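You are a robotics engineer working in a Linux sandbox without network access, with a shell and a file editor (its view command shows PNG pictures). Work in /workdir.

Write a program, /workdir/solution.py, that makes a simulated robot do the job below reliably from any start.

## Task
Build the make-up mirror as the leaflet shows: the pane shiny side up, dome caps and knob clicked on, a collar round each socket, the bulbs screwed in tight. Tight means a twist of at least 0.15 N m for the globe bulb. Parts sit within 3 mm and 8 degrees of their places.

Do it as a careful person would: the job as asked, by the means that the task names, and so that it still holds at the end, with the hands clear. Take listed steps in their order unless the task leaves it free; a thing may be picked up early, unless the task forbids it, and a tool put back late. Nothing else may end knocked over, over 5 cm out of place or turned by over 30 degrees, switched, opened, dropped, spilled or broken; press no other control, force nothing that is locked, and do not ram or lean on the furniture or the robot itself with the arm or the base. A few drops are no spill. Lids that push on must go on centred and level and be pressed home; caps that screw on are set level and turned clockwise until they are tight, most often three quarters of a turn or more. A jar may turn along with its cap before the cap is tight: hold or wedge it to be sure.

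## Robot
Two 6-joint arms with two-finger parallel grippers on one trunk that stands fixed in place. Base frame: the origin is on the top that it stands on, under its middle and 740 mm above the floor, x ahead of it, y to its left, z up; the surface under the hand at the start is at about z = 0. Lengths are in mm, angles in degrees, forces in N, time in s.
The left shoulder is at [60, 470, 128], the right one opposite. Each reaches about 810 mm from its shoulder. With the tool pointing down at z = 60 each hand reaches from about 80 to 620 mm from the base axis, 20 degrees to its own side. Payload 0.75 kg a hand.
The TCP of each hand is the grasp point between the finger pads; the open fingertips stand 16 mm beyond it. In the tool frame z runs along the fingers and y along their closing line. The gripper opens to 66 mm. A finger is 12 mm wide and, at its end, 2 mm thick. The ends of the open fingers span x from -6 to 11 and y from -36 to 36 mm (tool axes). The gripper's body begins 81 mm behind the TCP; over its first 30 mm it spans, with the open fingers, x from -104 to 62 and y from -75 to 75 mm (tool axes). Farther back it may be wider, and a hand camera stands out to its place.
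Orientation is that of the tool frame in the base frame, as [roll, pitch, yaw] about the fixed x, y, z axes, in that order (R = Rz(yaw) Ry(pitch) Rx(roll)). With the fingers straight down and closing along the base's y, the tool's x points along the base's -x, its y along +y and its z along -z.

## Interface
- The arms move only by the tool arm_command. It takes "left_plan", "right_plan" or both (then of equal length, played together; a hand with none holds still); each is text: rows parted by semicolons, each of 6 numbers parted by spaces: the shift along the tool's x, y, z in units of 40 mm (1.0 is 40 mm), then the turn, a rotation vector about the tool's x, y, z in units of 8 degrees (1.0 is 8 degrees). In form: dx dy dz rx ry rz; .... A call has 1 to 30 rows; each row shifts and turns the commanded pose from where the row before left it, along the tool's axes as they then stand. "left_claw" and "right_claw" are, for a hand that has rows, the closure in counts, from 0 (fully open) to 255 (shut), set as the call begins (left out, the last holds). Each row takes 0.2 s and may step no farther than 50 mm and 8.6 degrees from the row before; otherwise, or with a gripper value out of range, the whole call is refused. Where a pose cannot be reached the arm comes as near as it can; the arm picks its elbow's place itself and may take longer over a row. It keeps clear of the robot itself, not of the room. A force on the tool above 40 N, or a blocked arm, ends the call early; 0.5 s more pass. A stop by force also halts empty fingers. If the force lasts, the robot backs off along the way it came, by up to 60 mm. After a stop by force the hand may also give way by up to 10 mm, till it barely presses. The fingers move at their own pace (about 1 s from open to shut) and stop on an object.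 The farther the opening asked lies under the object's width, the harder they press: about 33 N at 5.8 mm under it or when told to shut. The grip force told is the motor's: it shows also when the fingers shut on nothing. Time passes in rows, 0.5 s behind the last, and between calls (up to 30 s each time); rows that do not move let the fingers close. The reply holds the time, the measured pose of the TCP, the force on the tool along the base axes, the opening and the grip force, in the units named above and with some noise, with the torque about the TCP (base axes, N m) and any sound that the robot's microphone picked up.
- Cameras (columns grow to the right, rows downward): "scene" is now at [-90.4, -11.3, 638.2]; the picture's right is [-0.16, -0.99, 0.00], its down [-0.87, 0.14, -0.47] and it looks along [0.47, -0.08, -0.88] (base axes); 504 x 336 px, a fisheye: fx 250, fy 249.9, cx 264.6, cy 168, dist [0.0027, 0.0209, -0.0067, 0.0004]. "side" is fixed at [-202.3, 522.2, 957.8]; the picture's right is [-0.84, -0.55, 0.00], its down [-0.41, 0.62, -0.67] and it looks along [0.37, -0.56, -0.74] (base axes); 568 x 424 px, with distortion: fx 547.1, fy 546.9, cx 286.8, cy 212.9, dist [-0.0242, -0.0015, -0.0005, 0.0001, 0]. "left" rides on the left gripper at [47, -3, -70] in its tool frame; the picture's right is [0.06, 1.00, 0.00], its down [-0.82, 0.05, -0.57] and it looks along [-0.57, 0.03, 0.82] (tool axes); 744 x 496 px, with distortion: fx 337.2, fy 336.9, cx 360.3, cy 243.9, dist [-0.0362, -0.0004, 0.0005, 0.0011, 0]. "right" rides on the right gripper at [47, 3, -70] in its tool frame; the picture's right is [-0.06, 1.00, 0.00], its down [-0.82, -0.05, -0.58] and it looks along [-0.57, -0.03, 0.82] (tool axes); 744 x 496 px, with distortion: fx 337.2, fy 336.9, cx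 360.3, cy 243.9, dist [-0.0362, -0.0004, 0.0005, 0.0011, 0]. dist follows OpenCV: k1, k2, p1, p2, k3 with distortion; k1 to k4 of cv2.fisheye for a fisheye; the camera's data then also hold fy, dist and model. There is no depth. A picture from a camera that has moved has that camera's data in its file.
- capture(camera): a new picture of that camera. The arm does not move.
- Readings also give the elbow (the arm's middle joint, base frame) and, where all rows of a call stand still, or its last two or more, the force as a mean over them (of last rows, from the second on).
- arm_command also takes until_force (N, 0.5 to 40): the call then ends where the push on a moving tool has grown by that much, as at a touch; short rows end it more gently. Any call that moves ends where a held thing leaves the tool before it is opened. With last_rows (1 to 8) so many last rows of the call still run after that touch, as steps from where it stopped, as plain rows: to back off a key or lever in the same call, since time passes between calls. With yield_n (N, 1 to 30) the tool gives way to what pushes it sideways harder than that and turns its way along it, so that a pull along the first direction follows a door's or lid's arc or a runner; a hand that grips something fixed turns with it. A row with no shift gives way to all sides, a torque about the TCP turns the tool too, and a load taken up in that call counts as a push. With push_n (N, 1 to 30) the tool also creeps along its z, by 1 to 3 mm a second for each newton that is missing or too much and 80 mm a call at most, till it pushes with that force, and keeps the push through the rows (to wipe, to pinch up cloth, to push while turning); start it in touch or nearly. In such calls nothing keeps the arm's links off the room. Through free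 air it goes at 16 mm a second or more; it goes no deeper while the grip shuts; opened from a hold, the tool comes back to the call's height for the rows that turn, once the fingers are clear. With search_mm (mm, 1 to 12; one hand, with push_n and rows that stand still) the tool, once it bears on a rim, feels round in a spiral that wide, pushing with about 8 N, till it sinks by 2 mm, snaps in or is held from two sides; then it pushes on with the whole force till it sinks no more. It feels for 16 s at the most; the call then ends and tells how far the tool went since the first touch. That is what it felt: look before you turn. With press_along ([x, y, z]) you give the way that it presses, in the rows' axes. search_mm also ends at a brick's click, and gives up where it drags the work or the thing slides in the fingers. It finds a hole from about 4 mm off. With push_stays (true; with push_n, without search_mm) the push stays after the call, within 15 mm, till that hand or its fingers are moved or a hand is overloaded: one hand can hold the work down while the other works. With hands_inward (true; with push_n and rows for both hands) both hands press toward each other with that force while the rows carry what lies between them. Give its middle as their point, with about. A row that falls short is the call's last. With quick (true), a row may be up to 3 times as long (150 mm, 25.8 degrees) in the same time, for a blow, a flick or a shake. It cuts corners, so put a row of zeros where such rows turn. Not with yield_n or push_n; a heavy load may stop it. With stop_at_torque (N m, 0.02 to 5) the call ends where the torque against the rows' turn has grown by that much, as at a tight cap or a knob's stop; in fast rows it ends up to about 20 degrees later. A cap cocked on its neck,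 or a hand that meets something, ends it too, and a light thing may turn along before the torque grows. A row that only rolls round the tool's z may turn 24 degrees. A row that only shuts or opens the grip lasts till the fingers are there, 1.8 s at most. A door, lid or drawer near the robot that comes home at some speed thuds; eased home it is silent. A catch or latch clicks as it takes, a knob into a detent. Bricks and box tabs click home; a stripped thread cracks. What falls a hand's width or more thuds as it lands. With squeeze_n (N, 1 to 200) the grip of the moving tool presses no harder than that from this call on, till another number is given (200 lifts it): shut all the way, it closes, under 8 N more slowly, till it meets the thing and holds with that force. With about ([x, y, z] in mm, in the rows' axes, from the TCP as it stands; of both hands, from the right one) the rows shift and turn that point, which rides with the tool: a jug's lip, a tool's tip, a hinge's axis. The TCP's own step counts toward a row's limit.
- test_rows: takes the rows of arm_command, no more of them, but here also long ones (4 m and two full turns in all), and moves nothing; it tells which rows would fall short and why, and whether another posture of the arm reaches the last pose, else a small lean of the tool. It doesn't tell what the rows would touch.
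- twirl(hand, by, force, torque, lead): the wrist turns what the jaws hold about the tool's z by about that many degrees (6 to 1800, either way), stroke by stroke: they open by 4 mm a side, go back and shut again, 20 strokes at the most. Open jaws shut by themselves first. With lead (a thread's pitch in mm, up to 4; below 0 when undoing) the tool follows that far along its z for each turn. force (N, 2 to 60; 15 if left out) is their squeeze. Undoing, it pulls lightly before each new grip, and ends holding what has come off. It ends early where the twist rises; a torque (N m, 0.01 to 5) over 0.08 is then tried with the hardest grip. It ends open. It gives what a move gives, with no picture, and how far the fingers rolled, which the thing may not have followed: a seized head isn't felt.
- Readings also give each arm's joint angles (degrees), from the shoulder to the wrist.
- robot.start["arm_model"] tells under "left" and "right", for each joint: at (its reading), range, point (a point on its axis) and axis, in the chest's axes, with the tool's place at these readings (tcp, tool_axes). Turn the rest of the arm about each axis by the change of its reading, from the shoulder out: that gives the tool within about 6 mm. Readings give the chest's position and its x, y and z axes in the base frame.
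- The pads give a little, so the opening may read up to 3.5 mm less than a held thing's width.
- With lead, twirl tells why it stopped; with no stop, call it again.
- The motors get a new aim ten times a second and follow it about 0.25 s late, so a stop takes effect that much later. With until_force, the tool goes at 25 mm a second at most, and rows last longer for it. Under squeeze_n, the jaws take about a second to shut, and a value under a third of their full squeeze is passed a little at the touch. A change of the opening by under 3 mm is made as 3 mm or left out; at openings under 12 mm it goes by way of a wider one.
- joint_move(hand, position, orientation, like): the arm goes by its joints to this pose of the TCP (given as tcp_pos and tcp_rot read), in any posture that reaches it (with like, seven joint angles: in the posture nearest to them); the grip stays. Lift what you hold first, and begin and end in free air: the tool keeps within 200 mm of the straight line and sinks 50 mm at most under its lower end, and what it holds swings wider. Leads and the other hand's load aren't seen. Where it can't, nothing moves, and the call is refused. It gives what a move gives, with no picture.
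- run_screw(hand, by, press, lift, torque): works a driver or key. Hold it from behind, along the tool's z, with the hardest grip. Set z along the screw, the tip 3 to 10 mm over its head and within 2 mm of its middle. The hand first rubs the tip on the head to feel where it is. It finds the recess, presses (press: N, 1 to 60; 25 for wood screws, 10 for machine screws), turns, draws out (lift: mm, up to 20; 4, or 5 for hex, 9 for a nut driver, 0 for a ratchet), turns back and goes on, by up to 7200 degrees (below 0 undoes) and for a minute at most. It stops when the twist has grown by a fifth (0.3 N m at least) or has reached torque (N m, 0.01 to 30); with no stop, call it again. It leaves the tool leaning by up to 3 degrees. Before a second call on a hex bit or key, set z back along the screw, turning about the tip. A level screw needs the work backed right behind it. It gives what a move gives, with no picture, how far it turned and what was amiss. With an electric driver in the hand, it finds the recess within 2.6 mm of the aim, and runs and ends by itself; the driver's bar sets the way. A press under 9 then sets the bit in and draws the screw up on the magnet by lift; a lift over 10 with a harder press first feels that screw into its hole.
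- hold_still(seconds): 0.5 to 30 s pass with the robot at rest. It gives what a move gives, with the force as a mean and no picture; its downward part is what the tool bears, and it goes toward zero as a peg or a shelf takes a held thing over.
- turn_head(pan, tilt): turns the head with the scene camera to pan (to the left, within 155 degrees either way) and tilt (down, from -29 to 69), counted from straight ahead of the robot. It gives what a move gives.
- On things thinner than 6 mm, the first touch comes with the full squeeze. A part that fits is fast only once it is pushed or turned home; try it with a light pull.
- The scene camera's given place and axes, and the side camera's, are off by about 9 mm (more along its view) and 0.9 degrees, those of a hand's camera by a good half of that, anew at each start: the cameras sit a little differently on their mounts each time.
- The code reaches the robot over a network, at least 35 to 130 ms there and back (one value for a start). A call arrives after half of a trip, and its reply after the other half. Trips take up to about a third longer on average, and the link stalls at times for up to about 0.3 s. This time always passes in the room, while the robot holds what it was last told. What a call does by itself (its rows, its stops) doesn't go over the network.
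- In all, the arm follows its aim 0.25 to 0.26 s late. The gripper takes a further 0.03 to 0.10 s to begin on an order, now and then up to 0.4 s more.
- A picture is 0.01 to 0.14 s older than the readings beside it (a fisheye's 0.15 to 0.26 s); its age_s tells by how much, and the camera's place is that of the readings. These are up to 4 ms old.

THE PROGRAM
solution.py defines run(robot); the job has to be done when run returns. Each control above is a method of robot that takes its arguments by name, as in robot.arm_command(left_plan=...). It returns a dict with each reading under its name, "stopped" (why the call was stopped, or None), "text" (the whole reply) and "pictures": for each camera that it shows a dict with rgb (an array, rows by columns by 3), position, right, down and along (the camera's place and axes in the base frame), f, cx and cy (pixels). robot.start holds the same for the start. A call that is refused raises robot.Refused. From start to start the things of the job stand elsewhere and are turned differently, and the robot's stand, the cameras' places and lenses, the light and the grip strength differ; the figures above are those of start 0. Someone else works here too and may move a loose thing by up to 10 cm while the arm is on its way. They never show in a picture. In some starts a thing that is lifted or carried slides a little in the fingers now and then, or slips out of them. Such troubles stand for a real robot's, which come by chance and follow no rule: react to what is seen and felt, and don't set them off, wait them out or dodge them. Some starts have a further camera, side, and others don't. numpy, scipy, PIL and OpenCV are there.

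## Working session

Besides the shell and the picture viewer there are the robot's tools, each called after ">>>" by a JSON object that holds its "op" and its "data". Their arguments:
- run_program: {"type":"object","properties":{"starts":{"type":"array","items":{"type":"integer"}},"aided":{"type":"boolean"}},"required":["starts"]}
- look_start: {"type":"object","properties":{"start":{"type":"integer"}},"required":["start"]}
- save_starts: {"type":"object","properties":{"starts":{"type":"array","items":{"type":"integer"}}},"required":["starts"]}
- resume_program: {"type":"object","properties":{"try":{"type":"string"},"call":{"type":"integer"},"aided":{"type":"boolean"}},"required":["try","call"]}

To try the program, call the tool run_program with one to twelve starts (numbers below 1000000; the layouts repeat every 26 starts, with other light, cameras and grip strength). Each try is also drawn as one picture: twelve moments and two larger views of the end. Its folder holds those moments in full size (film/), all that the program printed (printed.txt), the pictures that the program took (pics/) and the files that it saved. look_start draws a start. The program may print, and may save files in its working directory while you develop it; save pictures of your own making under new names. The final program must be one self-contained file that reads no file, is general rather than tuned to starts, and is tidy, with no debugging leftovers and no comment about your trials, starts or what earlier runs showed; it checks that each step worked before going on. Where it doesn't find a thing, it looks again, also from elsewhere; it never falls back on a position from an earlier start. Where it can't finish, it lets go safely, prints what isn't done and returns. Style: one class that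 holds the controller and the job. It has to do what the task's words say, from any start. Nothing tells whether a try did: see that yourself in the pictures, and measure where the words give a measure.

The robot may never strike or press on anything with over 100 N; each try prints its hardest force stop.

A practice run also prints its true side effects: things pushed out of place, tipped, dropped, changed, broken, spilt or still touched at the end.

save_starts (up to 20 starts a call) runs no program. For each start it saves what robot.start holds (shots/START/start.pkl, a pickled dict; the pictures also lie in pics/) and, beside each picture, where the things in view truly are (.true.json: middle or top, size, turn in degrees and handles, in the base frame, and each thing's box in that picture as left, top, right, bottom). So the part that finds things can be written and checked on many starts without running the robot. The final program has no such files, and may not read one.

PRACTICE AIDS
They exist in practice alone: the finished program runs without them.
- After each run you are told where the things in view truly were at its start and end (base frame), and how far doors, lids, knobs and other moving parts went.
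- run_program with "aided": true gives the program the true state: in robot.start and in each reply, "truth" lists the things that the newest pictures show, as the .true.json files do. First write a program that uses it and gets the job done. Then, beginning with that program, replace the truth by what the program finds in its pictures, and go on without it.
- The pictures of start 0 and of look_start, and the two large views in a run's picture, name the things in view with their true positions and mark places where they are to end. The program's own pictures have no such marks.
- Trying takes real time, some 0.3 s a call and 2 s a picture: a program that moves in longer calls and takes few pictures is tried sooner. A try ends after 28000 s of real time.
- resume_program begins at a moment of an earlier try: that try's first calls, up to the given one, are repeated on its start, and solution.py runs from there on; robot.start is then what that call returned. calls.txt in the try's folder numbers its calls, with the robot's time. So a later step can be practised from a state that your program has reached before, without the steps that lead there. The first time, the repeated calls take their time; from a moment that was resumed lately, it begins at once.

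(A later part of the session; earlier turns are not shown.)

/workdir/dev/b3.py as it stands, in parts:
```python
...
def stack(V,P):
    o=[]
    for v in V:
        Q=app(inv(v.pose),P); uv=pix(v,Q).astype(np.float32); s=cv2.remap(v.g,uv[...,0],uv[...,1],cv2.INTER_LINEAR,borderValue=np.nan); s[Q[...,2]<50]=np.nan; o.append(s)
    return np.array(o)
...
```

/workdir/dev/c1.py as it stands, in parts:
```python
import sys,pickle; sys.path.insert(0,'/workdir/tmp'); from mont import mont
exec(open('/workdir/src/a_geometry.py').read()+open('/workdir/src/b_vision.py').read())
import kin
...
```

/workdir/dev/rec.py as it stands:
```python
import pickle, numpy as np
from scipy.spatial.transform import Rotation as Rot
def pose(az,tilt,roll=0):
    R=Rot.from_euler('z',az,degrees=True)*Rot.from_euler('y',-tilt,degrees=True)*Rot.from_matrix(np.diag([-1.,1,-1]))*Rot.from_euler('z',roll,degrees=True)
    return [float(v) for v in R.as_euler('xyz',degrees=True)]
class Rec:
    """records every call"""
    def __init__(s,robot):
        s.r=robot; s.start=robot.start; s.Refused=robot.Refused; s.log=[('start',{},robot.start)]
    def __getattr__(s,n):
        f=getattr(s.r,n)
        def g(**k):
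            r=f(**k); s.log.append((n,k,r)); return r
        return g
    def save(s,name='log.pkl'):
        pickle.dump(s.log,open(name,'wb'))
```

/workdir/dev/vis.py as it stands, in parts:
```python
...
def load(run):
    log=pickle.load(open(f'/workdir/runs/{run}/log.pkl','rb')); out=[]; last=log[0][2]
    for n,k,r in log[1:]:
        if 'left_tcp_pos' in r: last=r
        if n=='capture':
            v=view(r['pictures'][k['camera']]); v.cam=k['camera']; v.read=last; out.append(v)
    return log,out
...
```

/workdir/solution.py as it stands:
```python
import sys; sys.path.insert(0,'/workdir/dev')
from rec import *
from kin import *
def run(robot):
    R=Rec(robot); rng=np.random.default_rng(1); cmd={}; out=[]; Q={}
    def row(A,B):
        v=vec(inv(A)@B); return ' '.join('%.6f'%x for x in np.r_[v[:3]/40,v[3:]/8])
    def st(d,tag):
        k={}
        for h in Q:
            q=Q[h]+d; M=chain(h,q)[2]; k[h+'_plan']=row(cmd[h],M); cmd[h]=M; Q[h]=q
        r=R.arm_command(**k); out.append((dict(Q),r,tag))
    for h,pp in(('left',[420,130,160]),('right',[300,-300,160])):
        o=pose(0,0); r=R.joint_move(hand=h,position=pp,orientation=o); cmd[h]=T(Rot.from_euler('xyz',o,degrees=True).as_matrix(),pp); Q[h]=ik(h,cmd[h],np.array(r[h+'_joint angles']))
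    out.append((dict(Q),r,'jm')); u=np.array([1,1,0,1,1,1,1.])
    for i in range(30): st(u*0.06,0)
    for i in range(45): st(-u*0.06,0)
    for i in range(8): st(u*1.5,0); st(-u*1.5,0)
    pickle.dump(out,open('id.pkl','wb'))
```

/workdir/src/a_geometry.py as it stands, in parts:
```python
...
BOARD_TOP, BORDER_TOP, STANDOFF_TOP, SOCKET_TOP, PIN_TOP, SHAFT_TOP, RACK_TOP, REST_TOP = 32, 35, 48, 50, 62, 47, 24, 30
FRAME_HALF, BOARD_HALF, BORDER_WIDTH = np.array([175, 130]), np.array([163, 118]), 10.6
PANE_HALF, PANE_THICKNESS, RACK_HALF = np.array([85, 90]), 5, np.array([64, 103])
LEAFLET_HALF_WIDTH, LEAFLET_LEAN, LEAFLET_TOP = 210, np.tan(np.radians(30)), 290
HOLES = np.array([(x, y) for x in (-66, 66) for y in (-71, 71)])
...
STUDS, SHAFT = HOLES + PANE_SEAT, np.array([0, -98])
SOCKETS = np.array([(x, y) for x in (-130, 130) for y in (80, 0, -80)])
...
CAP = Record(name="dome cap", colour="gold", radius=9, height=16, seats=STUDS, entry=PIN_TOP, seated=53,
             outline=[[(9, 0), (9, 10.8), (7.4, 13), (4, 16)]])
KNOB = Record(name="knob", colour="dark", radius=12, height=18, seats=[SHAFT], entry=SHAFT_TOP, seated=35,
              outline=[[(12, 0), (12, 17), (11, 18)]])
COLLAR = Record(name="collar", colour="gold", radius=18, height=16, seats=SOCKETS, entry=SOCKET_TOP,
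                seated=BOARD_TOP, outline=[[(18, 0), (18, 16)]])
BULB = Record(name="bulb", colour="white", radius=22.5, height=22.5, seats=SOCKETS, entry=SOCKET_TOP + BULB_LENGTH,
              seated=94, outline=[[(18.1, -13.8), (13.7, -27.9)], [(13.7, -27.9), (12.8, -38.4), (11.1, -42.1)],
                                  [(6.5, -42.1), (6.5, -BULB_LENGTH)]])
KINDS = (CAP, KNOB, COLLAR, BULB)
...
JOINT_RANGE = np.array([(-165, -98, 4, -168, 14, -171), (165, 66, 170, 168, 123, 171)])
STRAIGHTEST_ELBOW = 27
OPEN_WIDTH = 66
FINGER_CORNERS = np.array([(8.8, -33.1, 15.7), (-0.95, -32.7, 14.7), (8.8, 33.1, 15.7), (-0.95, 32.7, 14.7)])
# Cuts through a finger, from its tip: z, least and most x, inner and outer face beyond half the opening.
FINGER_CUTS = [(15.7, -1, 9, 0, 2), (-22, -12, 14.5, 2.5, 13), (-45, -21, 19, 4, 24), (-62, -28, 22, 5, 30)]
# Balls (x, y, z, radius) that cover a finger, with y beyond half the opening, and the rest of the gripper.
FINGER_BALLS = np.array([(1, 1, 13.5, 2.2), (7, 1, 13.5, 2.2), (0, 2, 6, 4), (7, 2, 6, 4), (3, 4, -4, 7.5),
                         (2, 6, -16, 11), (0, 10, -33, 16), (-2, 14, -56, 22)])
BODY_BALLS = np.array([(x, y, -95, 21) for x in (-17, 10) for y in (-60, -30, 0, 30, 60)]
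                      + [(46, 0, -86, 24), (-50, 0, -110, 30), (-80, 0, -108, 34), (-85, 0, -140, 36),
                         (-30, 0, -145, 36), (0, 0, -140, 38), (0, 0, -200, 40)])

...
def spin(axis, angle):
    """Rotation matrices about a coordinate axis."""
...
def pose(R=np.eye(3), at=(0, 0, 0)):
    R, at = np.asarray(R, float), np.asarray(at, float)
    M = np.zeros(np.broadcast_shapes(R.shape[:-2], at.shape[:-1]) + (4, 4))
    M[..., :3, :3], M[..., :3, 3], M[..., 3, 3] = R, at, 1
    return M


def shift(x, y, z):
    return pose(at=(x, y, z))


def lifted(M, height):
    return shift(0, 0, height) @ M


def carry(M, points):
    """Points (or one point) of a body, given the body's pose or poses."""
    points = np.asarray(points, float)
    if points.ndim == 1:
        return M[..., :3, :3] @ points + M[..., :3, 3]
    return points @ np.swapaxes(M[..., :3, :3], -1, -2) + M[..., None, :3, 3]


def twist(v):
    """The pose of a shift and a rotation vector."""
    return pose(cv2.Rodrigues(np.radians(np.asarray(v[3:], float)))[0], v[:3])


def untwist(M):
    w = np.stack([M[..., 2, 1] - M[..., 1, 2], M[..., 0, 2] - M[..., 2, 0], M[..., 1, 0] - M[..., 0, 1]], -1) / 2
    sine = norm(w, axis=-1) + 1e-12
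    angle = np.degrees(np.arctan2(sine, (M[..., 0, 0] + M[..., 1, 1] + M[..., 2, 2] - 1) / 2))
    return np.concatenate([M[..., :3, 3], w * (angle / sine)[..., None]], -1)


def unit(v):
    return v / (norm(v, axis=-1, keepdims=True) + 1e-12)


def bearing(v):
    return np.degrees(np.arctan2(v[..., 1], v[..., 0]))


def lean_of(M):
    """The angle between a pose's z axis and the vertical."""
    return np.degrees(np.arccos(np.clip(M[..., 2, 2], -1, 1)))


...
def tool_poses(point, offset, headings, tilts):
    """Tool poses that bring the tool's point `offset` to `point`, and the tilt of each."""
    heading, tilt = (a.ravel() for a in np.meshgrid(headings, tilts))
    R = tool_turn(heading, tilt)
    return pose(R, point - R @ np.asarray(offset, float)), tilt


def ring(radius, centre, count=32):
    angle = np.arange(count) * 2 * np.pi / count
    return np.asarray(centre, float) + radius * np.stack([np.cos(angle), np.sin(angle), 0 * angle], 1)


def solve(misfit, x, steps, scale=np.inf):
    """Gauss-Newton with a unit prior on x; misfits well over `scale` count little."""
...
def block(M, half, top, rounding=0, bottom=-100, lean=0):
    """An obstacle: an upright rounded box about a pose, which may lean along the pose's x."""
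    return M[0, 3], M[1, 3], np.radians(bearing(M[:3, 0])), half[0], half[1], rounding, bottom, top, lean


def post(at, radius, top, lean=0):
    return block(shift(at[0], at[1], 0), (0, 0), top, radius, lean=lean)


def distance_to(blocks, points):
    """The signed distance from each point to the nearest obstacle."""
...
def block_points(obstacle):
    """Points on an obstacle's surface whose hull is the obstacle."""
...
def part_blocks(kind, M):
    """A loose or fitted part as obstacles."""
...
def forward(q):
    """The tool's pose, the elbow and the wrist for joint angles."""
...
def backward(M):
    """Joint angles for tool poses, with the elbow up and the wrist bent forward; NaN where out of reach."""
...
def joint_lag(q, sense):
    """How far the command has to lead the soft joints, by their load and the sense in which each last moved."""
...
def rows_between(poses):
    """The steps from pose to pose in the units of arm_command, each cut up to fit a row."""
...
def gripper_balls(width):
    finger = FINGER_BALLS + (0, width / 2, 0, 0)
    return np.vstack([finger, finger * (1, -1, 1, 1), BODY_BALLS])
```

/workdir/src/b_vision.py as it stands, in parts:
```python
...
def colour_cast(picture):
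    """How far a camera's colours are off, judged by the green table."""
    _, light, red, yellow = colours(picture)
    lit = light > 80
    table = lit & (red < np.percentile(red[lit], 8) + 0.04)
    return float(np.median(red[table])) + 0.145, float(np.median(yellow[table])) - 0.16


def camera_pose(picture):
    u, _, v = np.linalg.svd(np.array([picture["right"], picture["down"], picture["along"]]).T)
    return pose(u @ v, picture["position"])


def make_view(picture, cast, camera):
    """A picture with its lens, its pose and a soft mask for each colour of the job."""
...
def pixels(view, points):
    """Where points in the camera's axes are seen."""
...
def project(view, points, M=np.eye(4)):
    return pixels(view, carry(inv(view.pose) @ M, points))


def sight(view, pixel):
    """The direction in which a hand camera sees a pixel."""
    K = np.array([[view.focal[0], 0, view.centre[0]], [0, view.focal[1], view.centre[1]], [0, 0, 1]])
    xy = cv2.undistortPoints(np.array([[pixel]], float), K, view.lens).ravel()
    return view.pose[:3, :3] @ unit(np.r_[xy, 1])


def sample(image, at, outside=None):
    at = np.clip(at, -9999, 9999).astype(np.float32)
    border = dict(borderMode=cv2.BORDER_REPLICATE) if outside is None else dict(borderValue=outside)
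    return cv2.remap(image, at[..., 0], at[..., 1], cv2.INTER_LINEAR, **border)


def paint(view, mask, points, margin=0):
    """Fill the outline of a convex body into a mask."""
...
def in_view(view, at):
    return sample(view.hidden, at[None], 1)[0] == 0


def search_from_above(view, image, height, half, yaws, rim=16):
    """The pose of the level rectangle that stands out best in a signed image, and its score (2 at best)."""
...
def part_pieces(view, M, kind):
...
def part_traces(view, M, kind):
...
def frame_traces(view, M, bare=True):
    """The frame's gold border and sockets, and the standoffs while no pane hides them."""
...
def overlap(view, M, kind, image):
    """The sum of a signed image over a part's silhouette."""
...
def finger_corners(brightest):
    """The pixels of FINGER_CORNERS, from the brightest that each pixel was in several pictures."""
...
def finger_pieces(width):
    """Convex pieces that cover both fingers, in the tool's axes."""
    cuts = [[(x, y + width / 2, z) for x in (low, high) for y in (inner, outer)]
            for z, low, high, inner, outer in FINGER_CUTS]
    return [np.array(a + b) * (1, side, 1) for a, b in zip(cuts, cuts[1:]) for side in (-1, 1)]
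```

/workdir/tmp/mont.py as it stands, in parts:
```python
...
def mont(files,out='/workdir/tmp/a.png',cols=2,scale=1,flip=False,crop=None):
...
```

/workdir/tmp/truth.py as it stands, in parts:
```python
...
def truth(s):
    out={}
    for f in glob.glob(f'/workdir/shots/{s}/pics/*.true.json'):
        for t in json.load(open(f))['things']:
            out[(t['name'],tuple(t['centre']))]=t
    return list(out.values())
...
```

View /workdir/tmp/a.png

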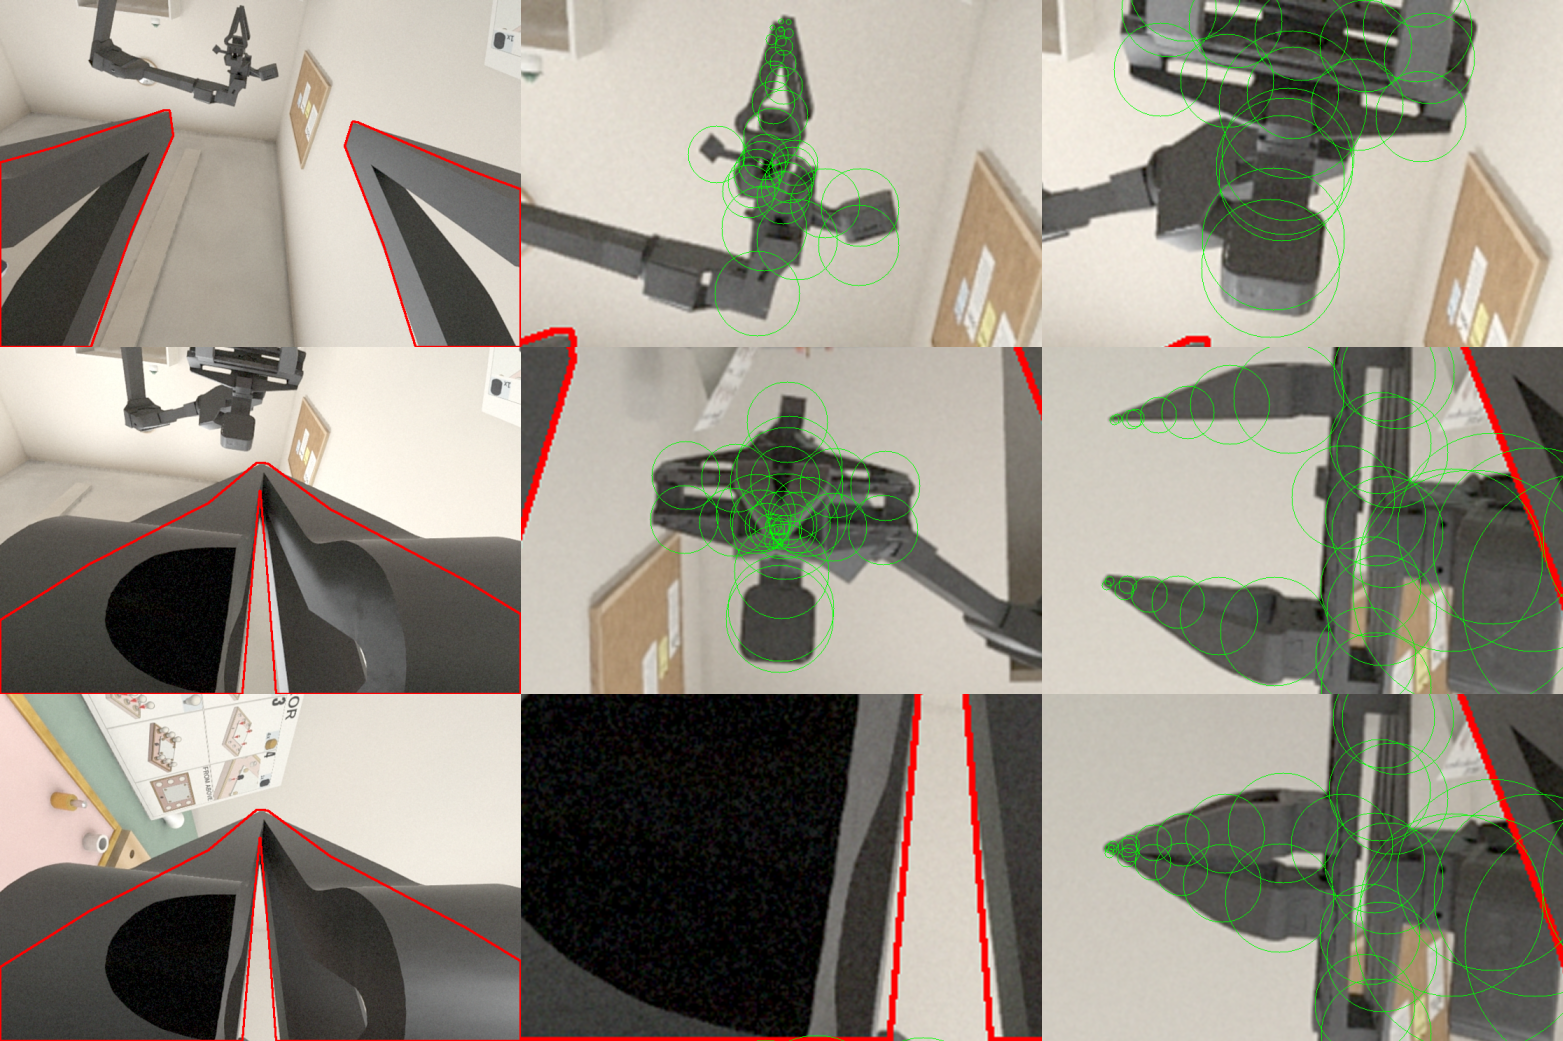

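```bash
cd /workdir; python - <<'E'
s=open('src/a_geometry.py').read()
s=s.replace("FINGER_CUTS = [(15.7, -1, 9, 0, 2), (-22, -12, 14.5, 2.5, 13), (-45, -21, 19, 4, 24), (-62, -28, 22, 5, 30)]",
"FINGER_CUTS = [(15.7, -1, 9, 0, 2), (-22, -12, 15, 2.2, 20), (-50, -20, 20, 3.5, 30), (-61, -24, 30, 3, 31),\n               (-72, -24, 30, 3, 31)]")
s=s.replace("(0, 10, -33, 16), (-2, 14, -56, 22)])","(1, 11, -33, 17), (3, 14, -60, 25)])")
s=s.replace("[(46, 0, -86, 24), (-50, 0, -110, 30), (-80, 0, -108, 34), (-85, 0, -140, 36),\n                         (-30, 0, -145, 36), (0, 0, -140, 38), (0, 0, -200, 40)])",
"[(52, 0, -79, 17), (35, 0, -92, 14), (-45, 0, -130, 22), (-82, 0, -124, 34),\n                         (-5, 0, -135, 38), (0, 0, -200, 40)])")
open('src/a_geometry.py','w').write(s)
E
cat > src/c_motion.py <<'E'
class MirrorBuilder:
    """The controller and the job. A step that goes wrong raises RuntimeError, and is then tried anew."""

    def __init__(self, robot):
        self.robot = robot
        self.casts = {}
        self.frame = self.leaflet = self.rack = self.pane = self.rest = None
        self.pane_fitted = False
        self.loose, self.fitted = [], []
        self.left, self.right = self.arms = [self.new_arm("left", 1), self.new_arm("right", -1)]
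        self.read(robot.start)
        for arm in self.arms:
            camera = camera_pose(robot.start["pictures"][arm.name])
            arm.mount = arm.read_mount = inv(arm.shoulder @ forward(arm.q)[0]) @ camera

    # ---- Arms ----

    @staticmethod
    def new_arm(name, side):
        """base, offset and mount are the true shoulder, joint zeros and camera, once calibrated."""
        shoulder = shift(60, 470 * side, 128)
        return Record(name=name, side=side, shoulder=shoulder, base=shoulder, offset=np.zeros(6), mount=None,
                      read_mount=None, q=None, sense=np.zeros(6), width=OPEN_WIDTH, held=None,
                      home=np.array([12 * side, -12, 82, 0, 105, 0.]))

    def read(self, reply):
        for arm in self.arms:
            roll, pitch, yaw = reply[arm.name + "_tcp_rot"]
            tool = pose(spin(2, yaw) @ spin(1, pitch) @ spin(0, roll), reply[arm.name + "_tcp_pos"])
            q = backward(inv(arm.shoulder) @ tool)
            if not np.isfinite(q).all():
                q = np.delete(reply[arm.name + "_joint angles"], 2) * (-arm.side, 1, 1, -arm.side, 1, -arm.side)
            arm.q, arm.width = q, reply[arm.name + "_gripper_width"]
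        return reply

    def other(self, arm):
        return self.right if arm is self.left else self.left

    @staticmethod
    def tool(arm, q=None):
        """Where the tool truly is, now or at the joint readings q."""
        return arm.base @ forward((arm.q if q is None else q) + arm.offset)[0]

    @staticmethod
    def joints(arm, tool):
        """The joint readings at which the tool truly has these poses; NaN where it cannot."""
        true = backward(inv(arm.base) @ tool)
        q = true - arm.offset
        allowed = ((q > JOINT_RANGE[0]) & (q < JOINT_RANGE[1])).all(-1)
        allowed &= (true[..., 2] > STRAIGHTEST_ELBOW) & (q[..., 2] > STRAIGHTEST_ELBOW - 6)
        return np.where(allowed[..., None], q, np.nan)

    def command(self, arm, rows, width=None, **options):
        for first in range(0, len(rows), 30):
            options[arm.name + "_plan"] = "; ".join(" ".join("%.5f" % v for v in row) for row in rows[first:first + 30])
            if width is not None:
                options[arm.name + "_claw"] = int(round(255 * (1 - np.clip(width / OPEN_WIDTH, 0, 1))))
            reply = self.read(self.robot.arm_command(**options))
            if reply["stopped"]:
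                break
        return reply

    def drive(self, arm, goals, width=None, pace=1.0):
        """Move through these joint angles, with the command leading the joints by their lag."""
        corners = np.vstack([arm.q, goals])
        path = np.vstack([np.linspace(a, b, int(abs(b - a).max()) + 2)[:-1] for a, b in zip(corners, corners[1:])]
                         + [corners[-1]])
        tools = forward(path)[0]
        steps = untwist(inv(tools[:-1]) @ tools[1:])
        length = np.r_[0, np.cumsum(np.maximum(norm(steps[:, :3], axis=1) / 45, norm(steps[:, 3:], axis=1) / 8) + 1e-9)]
        count = int(length[-1] / pace + 1.9)
        share = np.cumsum(np.r_[0.5, np.ones(count - 2), 0.4] if count > 1 else [1])
        stops = np.stack([np.interp(share / share[-1] * length[-1], length, joint) for joint in path.T], 1)
        commands, last = [arm.q + joint_lag(arm.q, arm.sense)], arm.q
        for q in stops:
            moving = abs(q - last) > 0.04
            arm.sense, last = np.where(moving, np.sign(q - last), arm.sense), np.where(moving, q, last)
            commands.append(q + joint_lag(q, arm.sense))
        reply = self.command(arm, rows_between(forward(commands)[0]), width)
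        if reply["stopped"]:
            raise RuntimeError("the %s arm was stopped: %s" % (arm.name, reply["stopped"]))
        return reply

    def line(self, arm, start, end):
        """Joint angles along the straight way between two poses of the tool."""
        step = untwist(inv(start) @ end)
        count = int(max(norm(step[:3]) / 8, norm(step[3:]) / 3)) + 1
        return self.joints(arm, np.array([start @ twist(step * (i + 1) / count) for i in range(count)]))

    def glide(self, arm, goal, width=None, pace=0.5):
        way = self.line(arm, self.tool(arm), goal)
        if np.isnan(way[-1]).any():
            raise RuntimeError("the %s arm cannot reach its goal" % arm.name)
        return self.drive(arm, way[~np.isnan(way).any(1)], width, pace)

    def settle(self, arm, goal, point, within, depth=None):
        """Glide to a pose, and correct until the tool's `point` is that near its place, across and in height."""
        for _ in range(6):
            self.glide(arm, goal)
            off = carry(self.tool(arm), point) - carry(goal, point)
            if norm(off[:2]) < within and abs(off[2]) < (depth or within):
                return
        if norm(off) > within + 3:
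            raise RuntimeError("the %s arm stays %.0f mm off its goal" % (arm.name, norm(off)))

    def rise(self, arm, height, width=None):
        """Go straight up, as far as the arm can."""
        way = self.line(arm, self.tool(arm), lifted(self.tool(arm), height))
        way = way[~np.isnan(way).any(1)]
        self.drive(arm, way if len(way) else arm.q - (0, height / 9, 0, 0, 0, 0), width, 0.5)

    def set_fingers(self, arm, width, **options):
        return self.command(arm, np.zeros((1, 6)), width, **options)

    # ---- Keeping clear ----

    def furniture(self):
        """The robot's own mast and bases, and the large things around the frame."""
        blocks = [post((0, 0), 55, 45), post((0, 0), 38, 700, lean=-0.08), block(shift(850, 0, 0), (60, 2000), 2000)]
        for arm in self.arms:
            blocks += [post(arm.base[:2, 3], 108, 22), post(arm.base[:2, 3], 80, 170)]
        if self.leaflet is not None:
            blocks.append(block(self.leaflet @ shift(36, 0, 0), (40, LEAFLET_HALF_WIDTH), LEAFLET_TOP, 6, lean=LEAFLET_LEAN))
        if self.rack is not None:
            blocks.append(block(self.rack, RACK_HALF, RACK_TOP))
        if self.rest is not None:
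            blocks.append(block(self.rest, (45, 45), REST_TOP))
        return blocks

    def pane_blocks(self):
        if self.pane is None:
            return []
        heights = carry(self.pane, np.c_[HOLES * 1.3, np.zeros(4)])[:, 2]
        return [block(self.pane, PANE_HALF, heights.max() + PANE_THICKNESS, bottom=heights.min())]

    def frame_blocks(self):
        if self.frame is None:
            return []
        blocks = [block(self.frame, FRAME_HALF, BOARD_TOP)]
        for axis, side in itertools.product((0, 1), (-1, 1)):
            across = np.eye(2)[axis]
            middle = pose(at=np.r_[side * across * (FRAME_HALF - 6), 0])
            blocks.append(block(self.frame @ middle, np.where(across, 6, FRAME_HALF), BORDER_TOP))
        for places, radius, top in (SOCKETS, 11, SOCKET_TOP), (STUDS, 8, STANDOFF_TOP), (STUDS, 3.5, PIN_TOP), ([SHAFT], 3, SHAFT_TOP):
            blocks += [post(self.on_frame(place), radius, top) for place in places]
        return blocks

    def on_frame(self, place, height=0):
        return carry(self.frame, np.r_[place, height])

    def seat_pose(self, part):
        return self.frame @ shift(*part.kind.seats[part.seat], part.kind.seated)

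    def obstacles(self, skip=None):
        blocks = self.furniture() + self.frame_blocks() + ([] if skip == "pane" else self.pane_blocks())
        for part in self.loose:
            blocks += [] if part is skip else part_blocks(part.kind, part.pose)
        for part in self.fitted:
            blocks += [] if part is skip else part_blocks(part.kind, self.seat_pose(part))
        return blocks

    @staticmethod
    def load_balls(held):
        """Balls that cover a held thing, in the tool's axes."""
        if held is None:
            return np.zeros((0, 4))
        if held.kind is BULB:
            balls = np.array([(0, 0, 0, 22.5), (0, 0, -32, 14), (0, 0, -51, 7)])
        elif held.kind is None:
            balls = np.array([(x, y, 2.5, 6) for x in np.linspace(-82, 82, 7) for y in np.linspace(-87, 87, 7)])
        else:
            balls = np.array([(0, 0, held.kind.height / 2, held.kind.radius + 1)])
        return np.c_[carry(held.grip, balls[:, :3]), balls[:, 3]]

    def gaps(self, arm, q, blocks, width, load=None):
        """For each set of joint angles, the room around each ball of the gripper, its load and the forearm."""
        tool, elbow, wrist = forward(np.atleast_2d(q) + arm.offset)
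        balls = np.vstack([gripper_balls(width), self.load_balls(load)])
        forearm = np.stack([elbow + share * (wrist - elbow) for share in (0, 0.3, 0.55, 0.8)], 1)
        points = carry(arm.base, np.concatenate([carry(tool, balls[:, :3]), forearm], 1))
        room = np.concatenate([distance_to(blocks, points[i:i + 64], ) for i in range(0, len(points), 64)])
        return np.minimum(room, points[..., 2]) - np.r_[balls[:, 3], [36] * 4]

    def crowding(self, arm, q, blocks, width):
        """A cost for coming near things: infinite where the arm cannot go or would touch something."""
        cost, reached = np.full(len(q), np.inf), ~np.isnan(q).any(1)
        if reached.any():
            gaps = self.gaps(arm, q[reached], blocks, width)
            radius = np.r_[gripper_balls(width)[:, 3], [36] * 4]
            least, ample = np.where(radius > 13, 2.5, 0), np.minimum(1.5 * radius, 22)
            near = (np.maximum(1 - gaps / ample, 0) ** 2).sum(1)
            cost[reached] = np.where((gaps > least).all(1), near, np.inf)
        return cost

    @staticmethod
    def effort(start, q):
        """Roughly the seconds that a move takes."""
        return np.nan_to_num(norm((q - start) * (1.6, 1.6, 1.3, 1, 1, 1), axis=-1) / 40, nan=np.inf)

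    def travel(self, arm, goal, width=None, pace=1.0):
        """Go to joint angles in free air, arching over whatever is in the way."""
        blocks, start = self.obstacles(), arm.q
        spread = max(arm.width, width or 0)
        raises = [np.array(step, float) for step in [(0, 0, 0, 0, 0, 0), (0, -8, 0, 0, 0, 0), (0, -18, 0, 0, 0, 0),
                                                     (0, -14, -14, 0, 0, 0), (0, -35, 15, 0, 0, 0)]]
        routes = [[start + a, goal + b] for a in raises for b in raises]
        routes += [[start + a, np.r_[start[0], arm.home[1:5], start[5]], np.r_[goal[0], arm.home[1:5], goal[5]], goal + b]
                   for a in raises[:3] for b in raises[:3]]
        routes = [np.vstack([start, np.clip(route, JOINT_RANGE[0] + (0, 0, 20, 0, 0, 0), JOINT_RANGE[1]), goal])
                  for route in routes]
        ends = self.gaps(arm, [start, goal], blocks, spread, arm.held).min(1)
        best = (-np.inf, None)
        for route in sorted(routes, key=lambda route: self.effort(route[:-1], route[1:]).sum()):
            path = np.vstack([np.linspace(a, b, int(abs(b - a).max() / 2) + 2) for a, b in zip(route, route[1:])])
            away = self.effort(start, path), self.effort(goal, path)
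            wanted = np.minimum(22, np.minimum(ends[0] - 1 + 15 * away[0], ends[1] - 1 + 15 * away[1]))
            spare = (self.gaps(arm, path, blocks, spread, arm.held).min(1) - wanted).min()
            if spare > best[0]:
                best = (spare, route)
            if spare >= 0:
                break
        if best[0] < -12:
            raise RuntimeError("the %s arm finds no free way" % arm.name)
        self.drive(arm, best[1][1:], width, pace)

    def park(self, arm):
        if abs(arm.q - arm.home)[:5].max() > 5:
            self.travel(arm, np.r_[arm.home[:5], arm.q[5]])

E
cat > src/d_seeing.py <<'E'
    # ---- Looking ----

    def capture(self, camera):
        picture = self.robot.capture(camera=camera)["pictures"][camera]
        if camera not in self.casts:
            self.casts[camera] = colour_cast(picture)
        return make_view(picture, self.casts[camera], camera_pose(picture))

    def look(self, arm, margin=2):
        """A view from a hand's camera at its true pose, with the fingers marked as hiding what lies behind."""
        view = self.capture(arm.name)
        view.q = backward(inv(arm.shoulder) @ view.pose @ inv(arm.read_mount))
        view.tool = self.tool(arm, view.q)
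        view.pose = view.tool @ arm.mount
        for piece in finger_pieces(arm.width):
            paint(view, view.hidden, carry(view.tool, piece), margin)
        return view

    @staticmethod
    def hiding(view, bodies, margin=2):
        """The same view, with these bodies hiding what lies behind them too."""
        masked = Record(**vars(view))
        masked.hidden = view.hidden.copy()
        for points in bodies:
            paint(view, masked.hidden, points, margin)
        return masked

    def view_options(self, arm, point, distances, downward):
        """Free joint angles at which the camera sees a point, clear of the fingers, about this steeply."""
        aim = spin(0, 20) @ (0, 0, 1)
        options = [tool_poses(point, carry(arm.mount, aim * distance), np.arange(0, 360, 15), 75 - np.array(downward))[0]
                   for distance in distances]
        q = self.joints(arm, np.concatenate(options))
        q = q[~np.isnan(q).any(1)]
        return q[self.gaps(arm, q, self.obstacles(), OPEN_WIDTH, arm.held).min(1) > 30] if len(q) else q

    def look_at(self, arm, point, distance, downward=(90, 80, 70, 60, 50, 40), turn=None):
        """Look at a point as steeply as the arm can, with the wrist about as it is or turned to `turn`."""
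        near = arm.q if turn is None else np.r_[arm.q[:5], turn]
        for angle in downward:
            q = self.view_options(arm, point, [distance], [angle])
            if len(q):
                self.travel(arm, q[self.effort(near, q).argmin()], OPEN_WIDTH if arm.held is None else None)
                return self.look(arm)
        raise RuntimeError("the %s camera cannot be brought to look at %s" % (arm.name, np.round(point)))

    def find_frame(self, view):
        """Search a scene view for the frame; the standoffs, or its last pose, tell which way round it lies."""
        found, score = search_from_above(view, view.masks["pink"], BOARD_TOP, BOARD_HALF, range(-90, 90, 3))
        if score < 0.35:
            return None
        ways = [found, found @ pose(spin(2, 180))]
        if self.frame is not None:
            return max(ways, key=lambda M: M[:3, 0] @ self.frame[:3, 0])
        ways = [fit(view, lambda v, M: frame_traces(v, M, False), M, (10, 10, 0, 0, 0, 3), (4, 3, 2)).pose for M in ways]
        dots = np.vstack([ring(4, np.r_[stud, 42], 6) for stud in STUDS])
        return min(ways, key=lambda M: sample(view.masks["pink"], project(view, dots, M)[None]).mean())

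    def find_large_things(self):
        """Find the frame, the leaflet, the rack and the pane with the scene camera."""
        for pan, tilt in (0, 58), (-25, 55), (25, 55), (0, 45), (0, 68):
            self.read(self.robot.turn_head(pan=pan, tilt=tilt))
            view = self.capture("scene")
            frame = self.find_frame(view)
            if frame is not None:
                break
        else:
            raise RuntimeError("the frame is not to be seen")
        self.frame = frame
        view = self.hiding(view, map(block_points, self.frame_blocks()[:5] + self.furniture()[:2]), 1)
        other = 1 - 2 * view.masks["green"]
        self.leaflet = self.find_leaflet(view, other)
        view = self.hiding(view, [carry(self.leaflet, self.leaflet_face(np.array([-1, 1]), np.array([0, LEAFLET_TOP])))], 1)
        rack, score = search_from_above(view, view.masks["wood"] - view.masks["green"], RACK_TOP, RACK_HALF, range(-90, 90, 5))
        self.rack = rack if score > 0.7 else None
        if not self.pane_fitted:
            view = self.hiding(view, map(block_points, self.furniture()[3:7] + [block(rack, RACK_HALF, RACK_TOP)]), 1)
            top = REST_TOP + PANE_THICKNESS
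            pane, score = search_from_above(view, other, top, PANE_HALF, range(-90, 90, 4))
            self.pane = lifted(pane, REST_TOP) if score > 0.8 else None
            self.rest = self.pane

    @staticmethod
    def leaflet_face(across, heights):
        return np.array([(z * LEAFLET_LEAN, y * LEAFLET_HALF_WIDTH, z) for y in across for z in heights])

    def find_leaflet(self, view, other):
        """The pose of the leaflet's foot: a leaning sheet with the table beside it and in front of it."""
        other = cv2.GaussianBlur(other * (view.hidden == 0), (0, 0), 1)
        heights = np.array([15, 40, 65, 90])
        inside = np.vstack([self.leaflet_face([-0.95, 0.95], heights), self.leaflet_face(np.linspace(-0.9, 0.9, 8), [15])])
        outside = np.vstack([self.leaflet_face([-1.05, 1.05], heights), self.leaflet_face(np.linspace(-0.9, 0.9, 8), [-4])])
        x, y, yaw = (a.ravel() for a in np.meshgrid(np.arange(400, 680, 7), np.arange(-400, 400, 7), np.arange(-8, 9, 4)))
        poses = pose(spin(2, yaw), np.c_[x, y, 0 * x])
        score = (sample(other, project(view, inside, poses)) - sample(other, project(view, outside, poses))).mean(1)
        return poses[score.argmax()]

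    # ---- Calibration ----

    def calibrate(self, arm):
        """Fit the arm's shoulder, joint zeros and camera mount to pictures of the frame and of its own fingertips."""
        middle = self.on_frame((0, 0), BOARD_TOP)
        options = self.view_options(arm, middle, (270, 340, 410), range(35, 100, 10))
        options = options[self.tool(arm, options)[:, 2, 3] > 170]
        chosen = [options[self.effort(arm.q, options).argmin()]]
        while len(chosen) < 12:
            apart = norm((options[:, None] - np.array(chosen)) * (3, 2.5, 2, 1, 1.2, 0.5), axis=2)
            chosen.append(options[apart.min(1).argmax()])
        first = sorted(chosen[:6], key=lambda q: q[5] * np.sign(np.mean(np.array(chosen[:6])[:, 5]) - arm.q[5]))
        shots, brightest = [], 0
        for q in first + chosen[6:]:
            self.travel(arm, q, OPEN_WIDTH)
            view = self.look(arm, margin=30)
            brightest = np.maximum(brightest, view.image.mean(2))
            rough = search_from_above(view, view.masks["pink"] - view.masks["green"], BOARD_TOP, BOARD_HALF,
                                      bearing(self.frame[:3, 0]) + np.arange(-9, 10, 3))[0]
            tries = [fit(view, frame_traces, start, (30, 30, 30, 6, 6, 6), (24, 16, 10, 6, 4, 2, 2))
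                     for start in (rough, self.frame)]
            seen = max(tries, key=lambda result: result.count)
            if seen.count > 120 and seen.share > 0.6:
                shots.append((view.q, self.frame @ inv(seen.pose) @ view.pose))
                corners = finger_corners(brightest) if len(shots) >= 6 else None
                if self.adjust(arm, shots, view, corners) and corners is not None:
                    return
        raise RuntimeError("the %s arm could not be calibrated" % arm.name)

    def adjust(self, arm, shots, view, corners):
        """Set the arm's model from (joint readings, true camera pose) pairs; true if it explains them."""
        q, cameras = (np.array(column) for column in zip(*shots))
        spread = np.array([12, 12, 3, 1, 1, 1.5] + [3] * 5 + [3, 3, 5, 0.5, 0.5, 0.5])

        def misfit(x):
            x = x * spread
            arm.base, arm.offset, arm.mount = arm.shoulder @ twist(x[:6]), np.r_[0, x[6:11]], arm.read_mount @ twist(x[11:])
            off = untwist(inv(self.tool(arm, q)) @ cameras @ inv(arm.mount)) * (2.5, 2.5, 2.5, 14, 14, 14)
            tips = [] if corners is None else 2 * (pixels(view, carry(inv(arm.mount), FINGER_CORNERS)) - corners)
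            return np.r_[off.ravel(), np.ravel(tips)]

        off = misfit(solve(misfit, solve(misfit, np.zeros(len(spread)), 3), 4, scale=3))
        explained = abs(off[:6 * len(q)]).reshape(-1, 6).max(1) < 4
        return explained.sum() >= max(6, len(q) - 2) and abs(off[6 * len(q):]).max(initial=0) < 6

    # ---- Finding the loose parts ----

    def observe(self, view):
        """Bring the list of loose parts up to date with what a hand camera's view shows."""
        pale = [block_points(obstacle) for obstacle in self.pane_blocks()]
        pale.append(carry(self.leaflet, self.leaflet_face([-1, 1], [0, 80, 160, LEAFLET_TOP])))
        pale += [carry(M, piece) for part in self.fitted if part.kind is BULB
                 for M in [self.seat_pose(part)] for piece in part_pieces(view, M, BULB)]
        wide = self.hiding(view, pale)
        large = self.frame_blocks()[:1] + self.furniture()[:2] + self.furniture()[3:7]
        large += [] if self.rack is None else [block(self.rack, RACK_HALF, RACK_TOP, 2)]
        narrow = self.hiding(wide, map(block_points, large))
        found = self.spot_bulbs(wide)
        narrow = self.hiding(narrow, [carry(bulb.pose, piece) for bulb in found for piece in part_pieces(view, bulb.pose, BULB)], 0)
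        found += self.spot_small_parts(narrow)
        for part in list(self.loose):
            middle = project(view, ring(part.kind.radius * 0.75, (0, 0, 0 if part.kind is BULB else part.kind.height), 12), part.pose)
            exposed = in_view(wide if part.kind is BULB else narrow, middle).all() and self.range_of(view, part.pose) < 450
            if exposed and sample(view.masks[part.kind.colour], middle[None]).mean() < 0.1:
                self.loose.remove(part)
        for new in found:
            new.doubt = self.range_of(view, new.pose) / new.whole ** 2
            same = [part for part in self.loose if norm(part.pose[:2, 3] - new.pose[:2, 3]) < new.kind.radius + 12]
            if all(new.doubt < max(part.doubt, 400) for part in same):
                self.loose = [part for part in self.loose if all(part is not old for old in same)] + [new]

    @staticmethod
    def range_of(view, M):
        return norm(M[:3, 3] - view.pose[:3, 3])

    @staticmethod
    def on_level(view, pixel, height):
        """The point of the table's airspace at this height that a pixel shows, or None."""
        ray = sight(view, pixel)
        point = view.pose[:3, 3] + ray * (height - view.pose[2, 3]) / min(ray[2], -1e-6)
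        return point if ray[2] < -0.45 and -90 < point[0] < 780 and abs(point[1]) < 820 else None

    def spot_small_parts(self, view):
        found = []
        for kind in CAP, KNOB, COLLAR:
            mask = ((view.masks[kind.colour] > 0.5) & (view.hidden == 0)).astype(np.uint8)
            mask = cv2.morphologyEx(mask, cv2.MORPH_OPEN, np.ones((3, 3), np.uint8))
            for outline in cv2.findContours(mask, cv2.RETR_EXTERNAL, cv2.CHAIN_APPROX_SIMPLE)[0]:
                blob = cv2.moments(cv2.convexHull(outline))
                if blob["m00"] < 50:
                    continue
                point = self.on_level(view, (blob["m10"] / blob["m00"], blob["m01"] / blob["m00"]), kind.height / 2)
                if point is None:
                    continue
                M = shift(point[0], point[1], 0)
                area = cv2.contourArea(cv2.convexHull(project(view, part_pieces(view, M, kind)[0], M).astype(np.float32)))
                if 0.5 < blob["m00"] / area < 1.5:
                    seen = self.fit_part(view, kind, M, (6, 6, 1, 0, 0, 0))
                    if seen.share > 0.7 and seen.whole > 0.5:
                        found.append(seen)
        return found

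    def fit_part(self, view, kind, start, spread, pivot=None):
        reach = np.clip(1400 / self.range_of(view, start), 3, 12)
        seen = fit(view, lambda v, M: part_traces(v, M, kind), start, spread, (reach, reach * 0.6, 3, 2), pivot)
        seen.kind = kind
        return seen

    def spot_bulbs(self, view):
        white = ((view.masks["white"] > 0.5) & (view.hidden == 0)).astype(np.uint8)
        depth = cv2.distanceTransform(np.pad(white, 1), cv2.DIST_L2, 5)[1:-1, 1:-1]
        peaks = (depth > 7) & (depth >= cv2.dilate(depth, np.ones((15, 15), np.uint8)))
        found = []
        for row, column in sorted(zip(*np.nonzero(peaks)), key=lambda peak: -depth[peak]):
            globes = []
            for height in BULB.radius, RACK_TOP + 42:
                point = self.on_level(view, (column, row), height)
                if point is None or any(norm(point - bulb.pose[:3, 3]) < 35 for bulb in found):
                    continue
                size = BULB.radius * view.focal[0] / carry(inv(view.pose), point)[2]
                if 0.7 < depth[row, column] / size < 1.25:
                    globes.append(fit(view, globe_traces, pose(at=point), (10, 10, 10, 0, 0, 0), (size / 3 + 2, size / 6 + 2, 3, 2)))
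            globe = max(globes, key=lambda result: result.count, default=None)
            if globe is not None and globe.share > 0.5 and globe.whole > 0.4:
                seen = self.fit_bulb(view, globe.pose[:3, 3])
                if seen.share > 0.6 and seen.whole > 0.45 and all(norm((seen.pose - bulb.pose)[:3, 3]) > 35 for bulb in found):
                    found.append(seen)
        return found

    def fit_bulb(self, view, middle):
        """Fit a bulb about a globe: it stands in the rack, lies on the table or leans on something."""
        bulb = np.maximum(2 * view.masks["white"] - 1, -view.masks["green"] - 0.2) * (view.hidden == 0)
        ray = unit(middle - view.pose[:3, 3])
        tries = []
        for height, lean in (RACK_TOP + 42, 0), (BULB.radius, 74), (BULB.radius, 100):
            point = middle + ray * (height - middle[2]) / ray[2]
            if norm(point - middle) < 0.1 * norm(middle - view.pose[:3, 3]) + 5:
                ways = [pose(spin(2, yaw) @ spin(1, lean), point) for yaw in range(0, 360 if lean else 1, 15)]
                start = max(ways, key=lambda M: overlap(view, M, BULB, bulb))
                tries.append(self.fit_part(view, BULB, start, (4, 4, 2, 12, 4, 0), start))
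                tries[-1].count *= 0.93 if lean > 90 else 1
        return max(tries, key=lambda seen: seen.count, default=Record(share=0))

    def missing(self):
        """The kinds of which fewer are known than the mirror needs."""
        known = self.loose + self.fitted + [arm.held for arm in self.arms if arm.held]
        return [kind for kind in KINDS if sum(part.kind is kind for part in known) < len(kind.seats)]

    def survey(self, arm, again=False):
        """Look over this arm's half of the table, until all parts are known; `again` looks from other sides."""
        spots = [(620, 330), (450, 450), (270, 520), (230, 250), (60, 200), (150, -40), (520, 60), (80, 640)]
        for x, y in spots:
            if not self.missing():
                return
            try:
                self.observe(self.look_at(arm, np.array([x, y * arm.side, 0]), 330 if again else 400,
                                          turn=120 * arm.side if again else None))
            except RuntimeError as trouble:
                print(trouble)

E
cat > src/z_job.py <<'E'
    # ---- The job ----

    def prepare(self):
        for arm in self.arms:
            self.park(arm)
        self.find_large_things()
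        for arm in self.arms:
            self.calibrate(arm)
            self.survey(arm)
            self.park(arm)


def run(robot):
    MirrorBuilder(robot).prepare()
E
cat > build.py <<'E'
import sys,glob
s=''.join(open(f).read() for f in sorted(glob.glob('/workdir/src/*.py')))
open('/workdir/mirror.py','w').write(s)
if sys.argv[1]!='final':
    s+='\n\n'+open('/workdir/dev/tail.py').read()+'\n'+open('/workdir/exp/%s.py'%sys.argv[1]).read()
open('/workdir/solution.py','w').write(s)
E
mkdir -p exp; cat > dev/tail.py <<'E'
import pickle, time as _time, traceback, os
np.set_printoptions(precision=2, suppress=True, linewidth=200)
cv2.setNumThreads(1)
class Rec:
    def __init__(s, robot):
        s.r = robot; s.start = robot.start; s.Refused = robot.Refused; s.n = 0; s.time = robot.start['time']; s.pics = 0
        s.f = open('log.pkl', 'wb'); s.dump(('start', {}, robot.start))
    def dump(s, e):
        n, k, r = e; r = dict(r)
        if r.get('pictures'): r['pictures'] = {c: dict(p, rgb=cv2.imencode('.png', p['rgb'], [cv2.IMWRITE_PNG_COMPRESSION, 1])[1] if n == 'start' else None) for c, p in r['pictures'].items()}
        pickle.dump((n, k, r), s.f); s.f.flush()
    def __getattr__(s, n):
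        f = getattr(s.r, n)
        def g(**k):
            try: r = f(**k)
            except s.Refused as e:
                s.dump((n, k, dict(refused=str(e)))); raise
            s.n += 1; s.time = r.get('time', s.time); s.pics += n == 'capture'; s.last = r; s.dump((n, k, r)); return r
        return g
def state(b):
    d = {k: v for k, v in vars(b).items() if k != 'robot'}
    return d
def checkpoint(b, name):
    class P(pickle.Pickler):
        def persistent_id(s, o):
            for i, k in enumerate(KINDS):
                if o is k: return i
    P(open(name + '.ck', 'wb')).dump(state(b)); say(b, 'checkpoint', name)
def restore(b, path):
    class U(pickle.Unpickler):
        def persistent_load(s, i): return KINDS[i]
    vars(b).update(U(open(path, 'rb')).load())
def say(b, *a):
    print('[%d c%d p%d]' % (b.robot.time, b.robot.n, b.robot.pics), *a, flush=True)
def parts(b):
    return ' '.join('%s(%.0f,%.0f,%.0f%s)' % (p.kind.name[:4], *p.pose[:3, 3], '|%.0f' % lean_of(p.pose) if lean_of(p.pose) > 1 else '') for p in sorted(b.loose, key=lambda p: p.kind.name))
E
cat > exp/prep.py <<'E'
def run(robot):
    b = MirrorBuilder(Rec(robot))
    try:
        b.prepare()
    except Exception: traceback.print_exc()
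    checkpoint(b, 'prep'); print(parts(b), 'missing', [k.name for k in b.missing()], 'cpu', round(_time.process_time()))
E
cat > dev/c2.py <<'E'
import sys,pickle,time; sys.path[:0]=['/workdir/tmp','/workdir']; from mont import mont; from truth import truth
from mirror import *
np.set_printoptions(precision=1,suppress=True,linewidth=200)
out=[]
for s in range(26):
    d=pickle.load(open(f'/workdir/shots/{s}/start.pkl','rb'))
    class R:
        start=d
        def turn_head(s,**k): return d
        def capture(s,camera): return d
    b=MirrorBuilder(R()); t=time.time(); b.find_large_things(); T={x['name']:x for x in truth(s)}
    f=lambda M:np.r_[M[:2,3],bearing(M[:3,0])] if M is not None else np.zeros(3)
    e=lambda M,n,m:(f(M)-np.r_[T[n]['centre'][:2],T[n]['yaw']]+[0,0,m/2])%[1e9,1e9,m]-[0,0,m/2] if 0 else np.r_[f(M)[:2]-T[n]['centre'][:2],(f(M)[2]-T[n]['yaw']+m/2)%m-m/2]
    print(s,e(b.frame,'mirror frame',360),e(b.pane,'mirror pane',180),f(b.rack),f(b.leaflet),round(time.time()-t,1))
    v=b.capture('scene'); im=d['pictures']['scene']['rgb'][...,::-1].copy(); m=v.hidden
    for P in [block_points(o) for o in b.obstacles()[:2]+b.obstacles()[3:11]+b.pane_blocks()]:
        m=v.hidden*0; paint(v,m,P); cv2.drawContours(im,cv2.findContours(m,cv2.RETR_LIST,cv2.CHAIN_APPROX_NONE)[0],-1,(0,0,255),1)
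    out.append(im[:300,40:480])
mont(out[:16],cols=4,scale=.9)
E
python build.py prep; python dev/c2.py
```

```text
0 [5.  4.2 0.6] [ 4.  7. -2.] [ 420. -452.    0.] [ 512. -120.    0.] 0.8
1 [-4.   9.   0.3] [-18.  11. -89.] [ 420. -212.    5.] [540. 111.   0.] 0.8
2 [ 2.1 -1.1 -0.5] [ -7. -11.  -3.] [ 416. -264.    0.] [533.  41.   0.] 0.8
3 [17.3  2.9  0.5] [16.  4.  0.] [ 384. -220.    0.] [491.  90.   0.] 0.8
4 [-6.3 11.   0.2] [-9.  7. -1.] [ 412. -156.    0.] [547. 167.   0.] 0.8
5 [ 0.9 -5.   0.9] [-467. -386.   80.] [ 420. -288.    5.] [400. 251.   8.] 0.8
6 [ 9.1 -0.9  0.5] [ 5. -5. -4.] [ 432. -264.    0.] [561. -36.   4.] 0.8
7 [-8.9  3.3 -0.5] [-11.   1.  -3.] [ 404. -268.    0.] [519.  41.   0.] 0.8
8 [10.9 -6.  -0.5] [-394. -491.   70.] [0. 0. 0.] [561. 258.  -8.] 0.8
9 [ -1.6 -11.9  -0.7] [ -1. -14.   1.] [ 408. -372.    0.] [ 519. -134.   -4.] 0.8
10 [-10.1  -2.1  -0.3] [-15.  -5.  -2.] [ 404. -168.    0.] [519. 132.  -4.] 0.8
11 [9.3 3.  0.8] [ -8.   3. -87.] [ 420. -260.   -5.] [540.  55.   0.] 0.8
12 [15.   5.   0.9] [  6.   8. -89.] [ 428. -168.    0.] [547. 167.   0.] 0.9
13 [20.6 11.  -0.2] [ 12.  20. -88.] [ 388. -208.   -5.] [519. 118.  -4.] 0.9
14 [-5.4 10.2  0.2] [-11.   5.   0.] [ 408. -152.    0.] [540. 153.   0.] 0.8
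15 [-16.6  -4.4   0.4] [-23.  -7.   1.] [ 404. -268.   -5.] [533.  41.   0.] 0.8
16 [-6.5 10.9 -0. ] [-17.   7. -89.] [ 412. -156.    0.] [540. 188.   4.] 0.8
17 [2.  3.6 0.4] [1. 8. 1.] [ 420. -316.    5.] [533.  -8.   4.] 0.8
18 [ 0.4  0.8 -1.2] [-2.  2. 88.] [ 356. -316.    0.] [477.  -8.  -4.] 0.8
19 [-13.4   1.9  -0.2] [-20.  -5.  -1.] [ 400. -268.    5.] [603. 209.   8.] 0.8
20 [ 3.9 -3.9  0.3] [ -8.  -1. -90.] [ 416. -172.    0.] [547. 146.   0.] 0.8
21 [ 1.6 -8.5  0.3] [-317. -460.   80.] [0. 0. 0.] [505. 174.   0.] 0.8
22 [1.3 6.  0.3] [-2.  2.  0.] [ 420. -160.    0.] [547. 160.   4.] 0.8
23 [-0.9  9.2 -0.1] [-2.  6. -2.] [ 400. -244.    0.] [526.  62.   0.] 0.8
24 [11.  -6.6 -0.8] [ 6. -3. 88.] [ 432. -184.   10.] [547. 111.   0.] 0.8
25 [-2.7  4.6  1.1] [-9.  2.  3.] [ 420. -260.    5.] [540.  55.  -4.] 0.8
```

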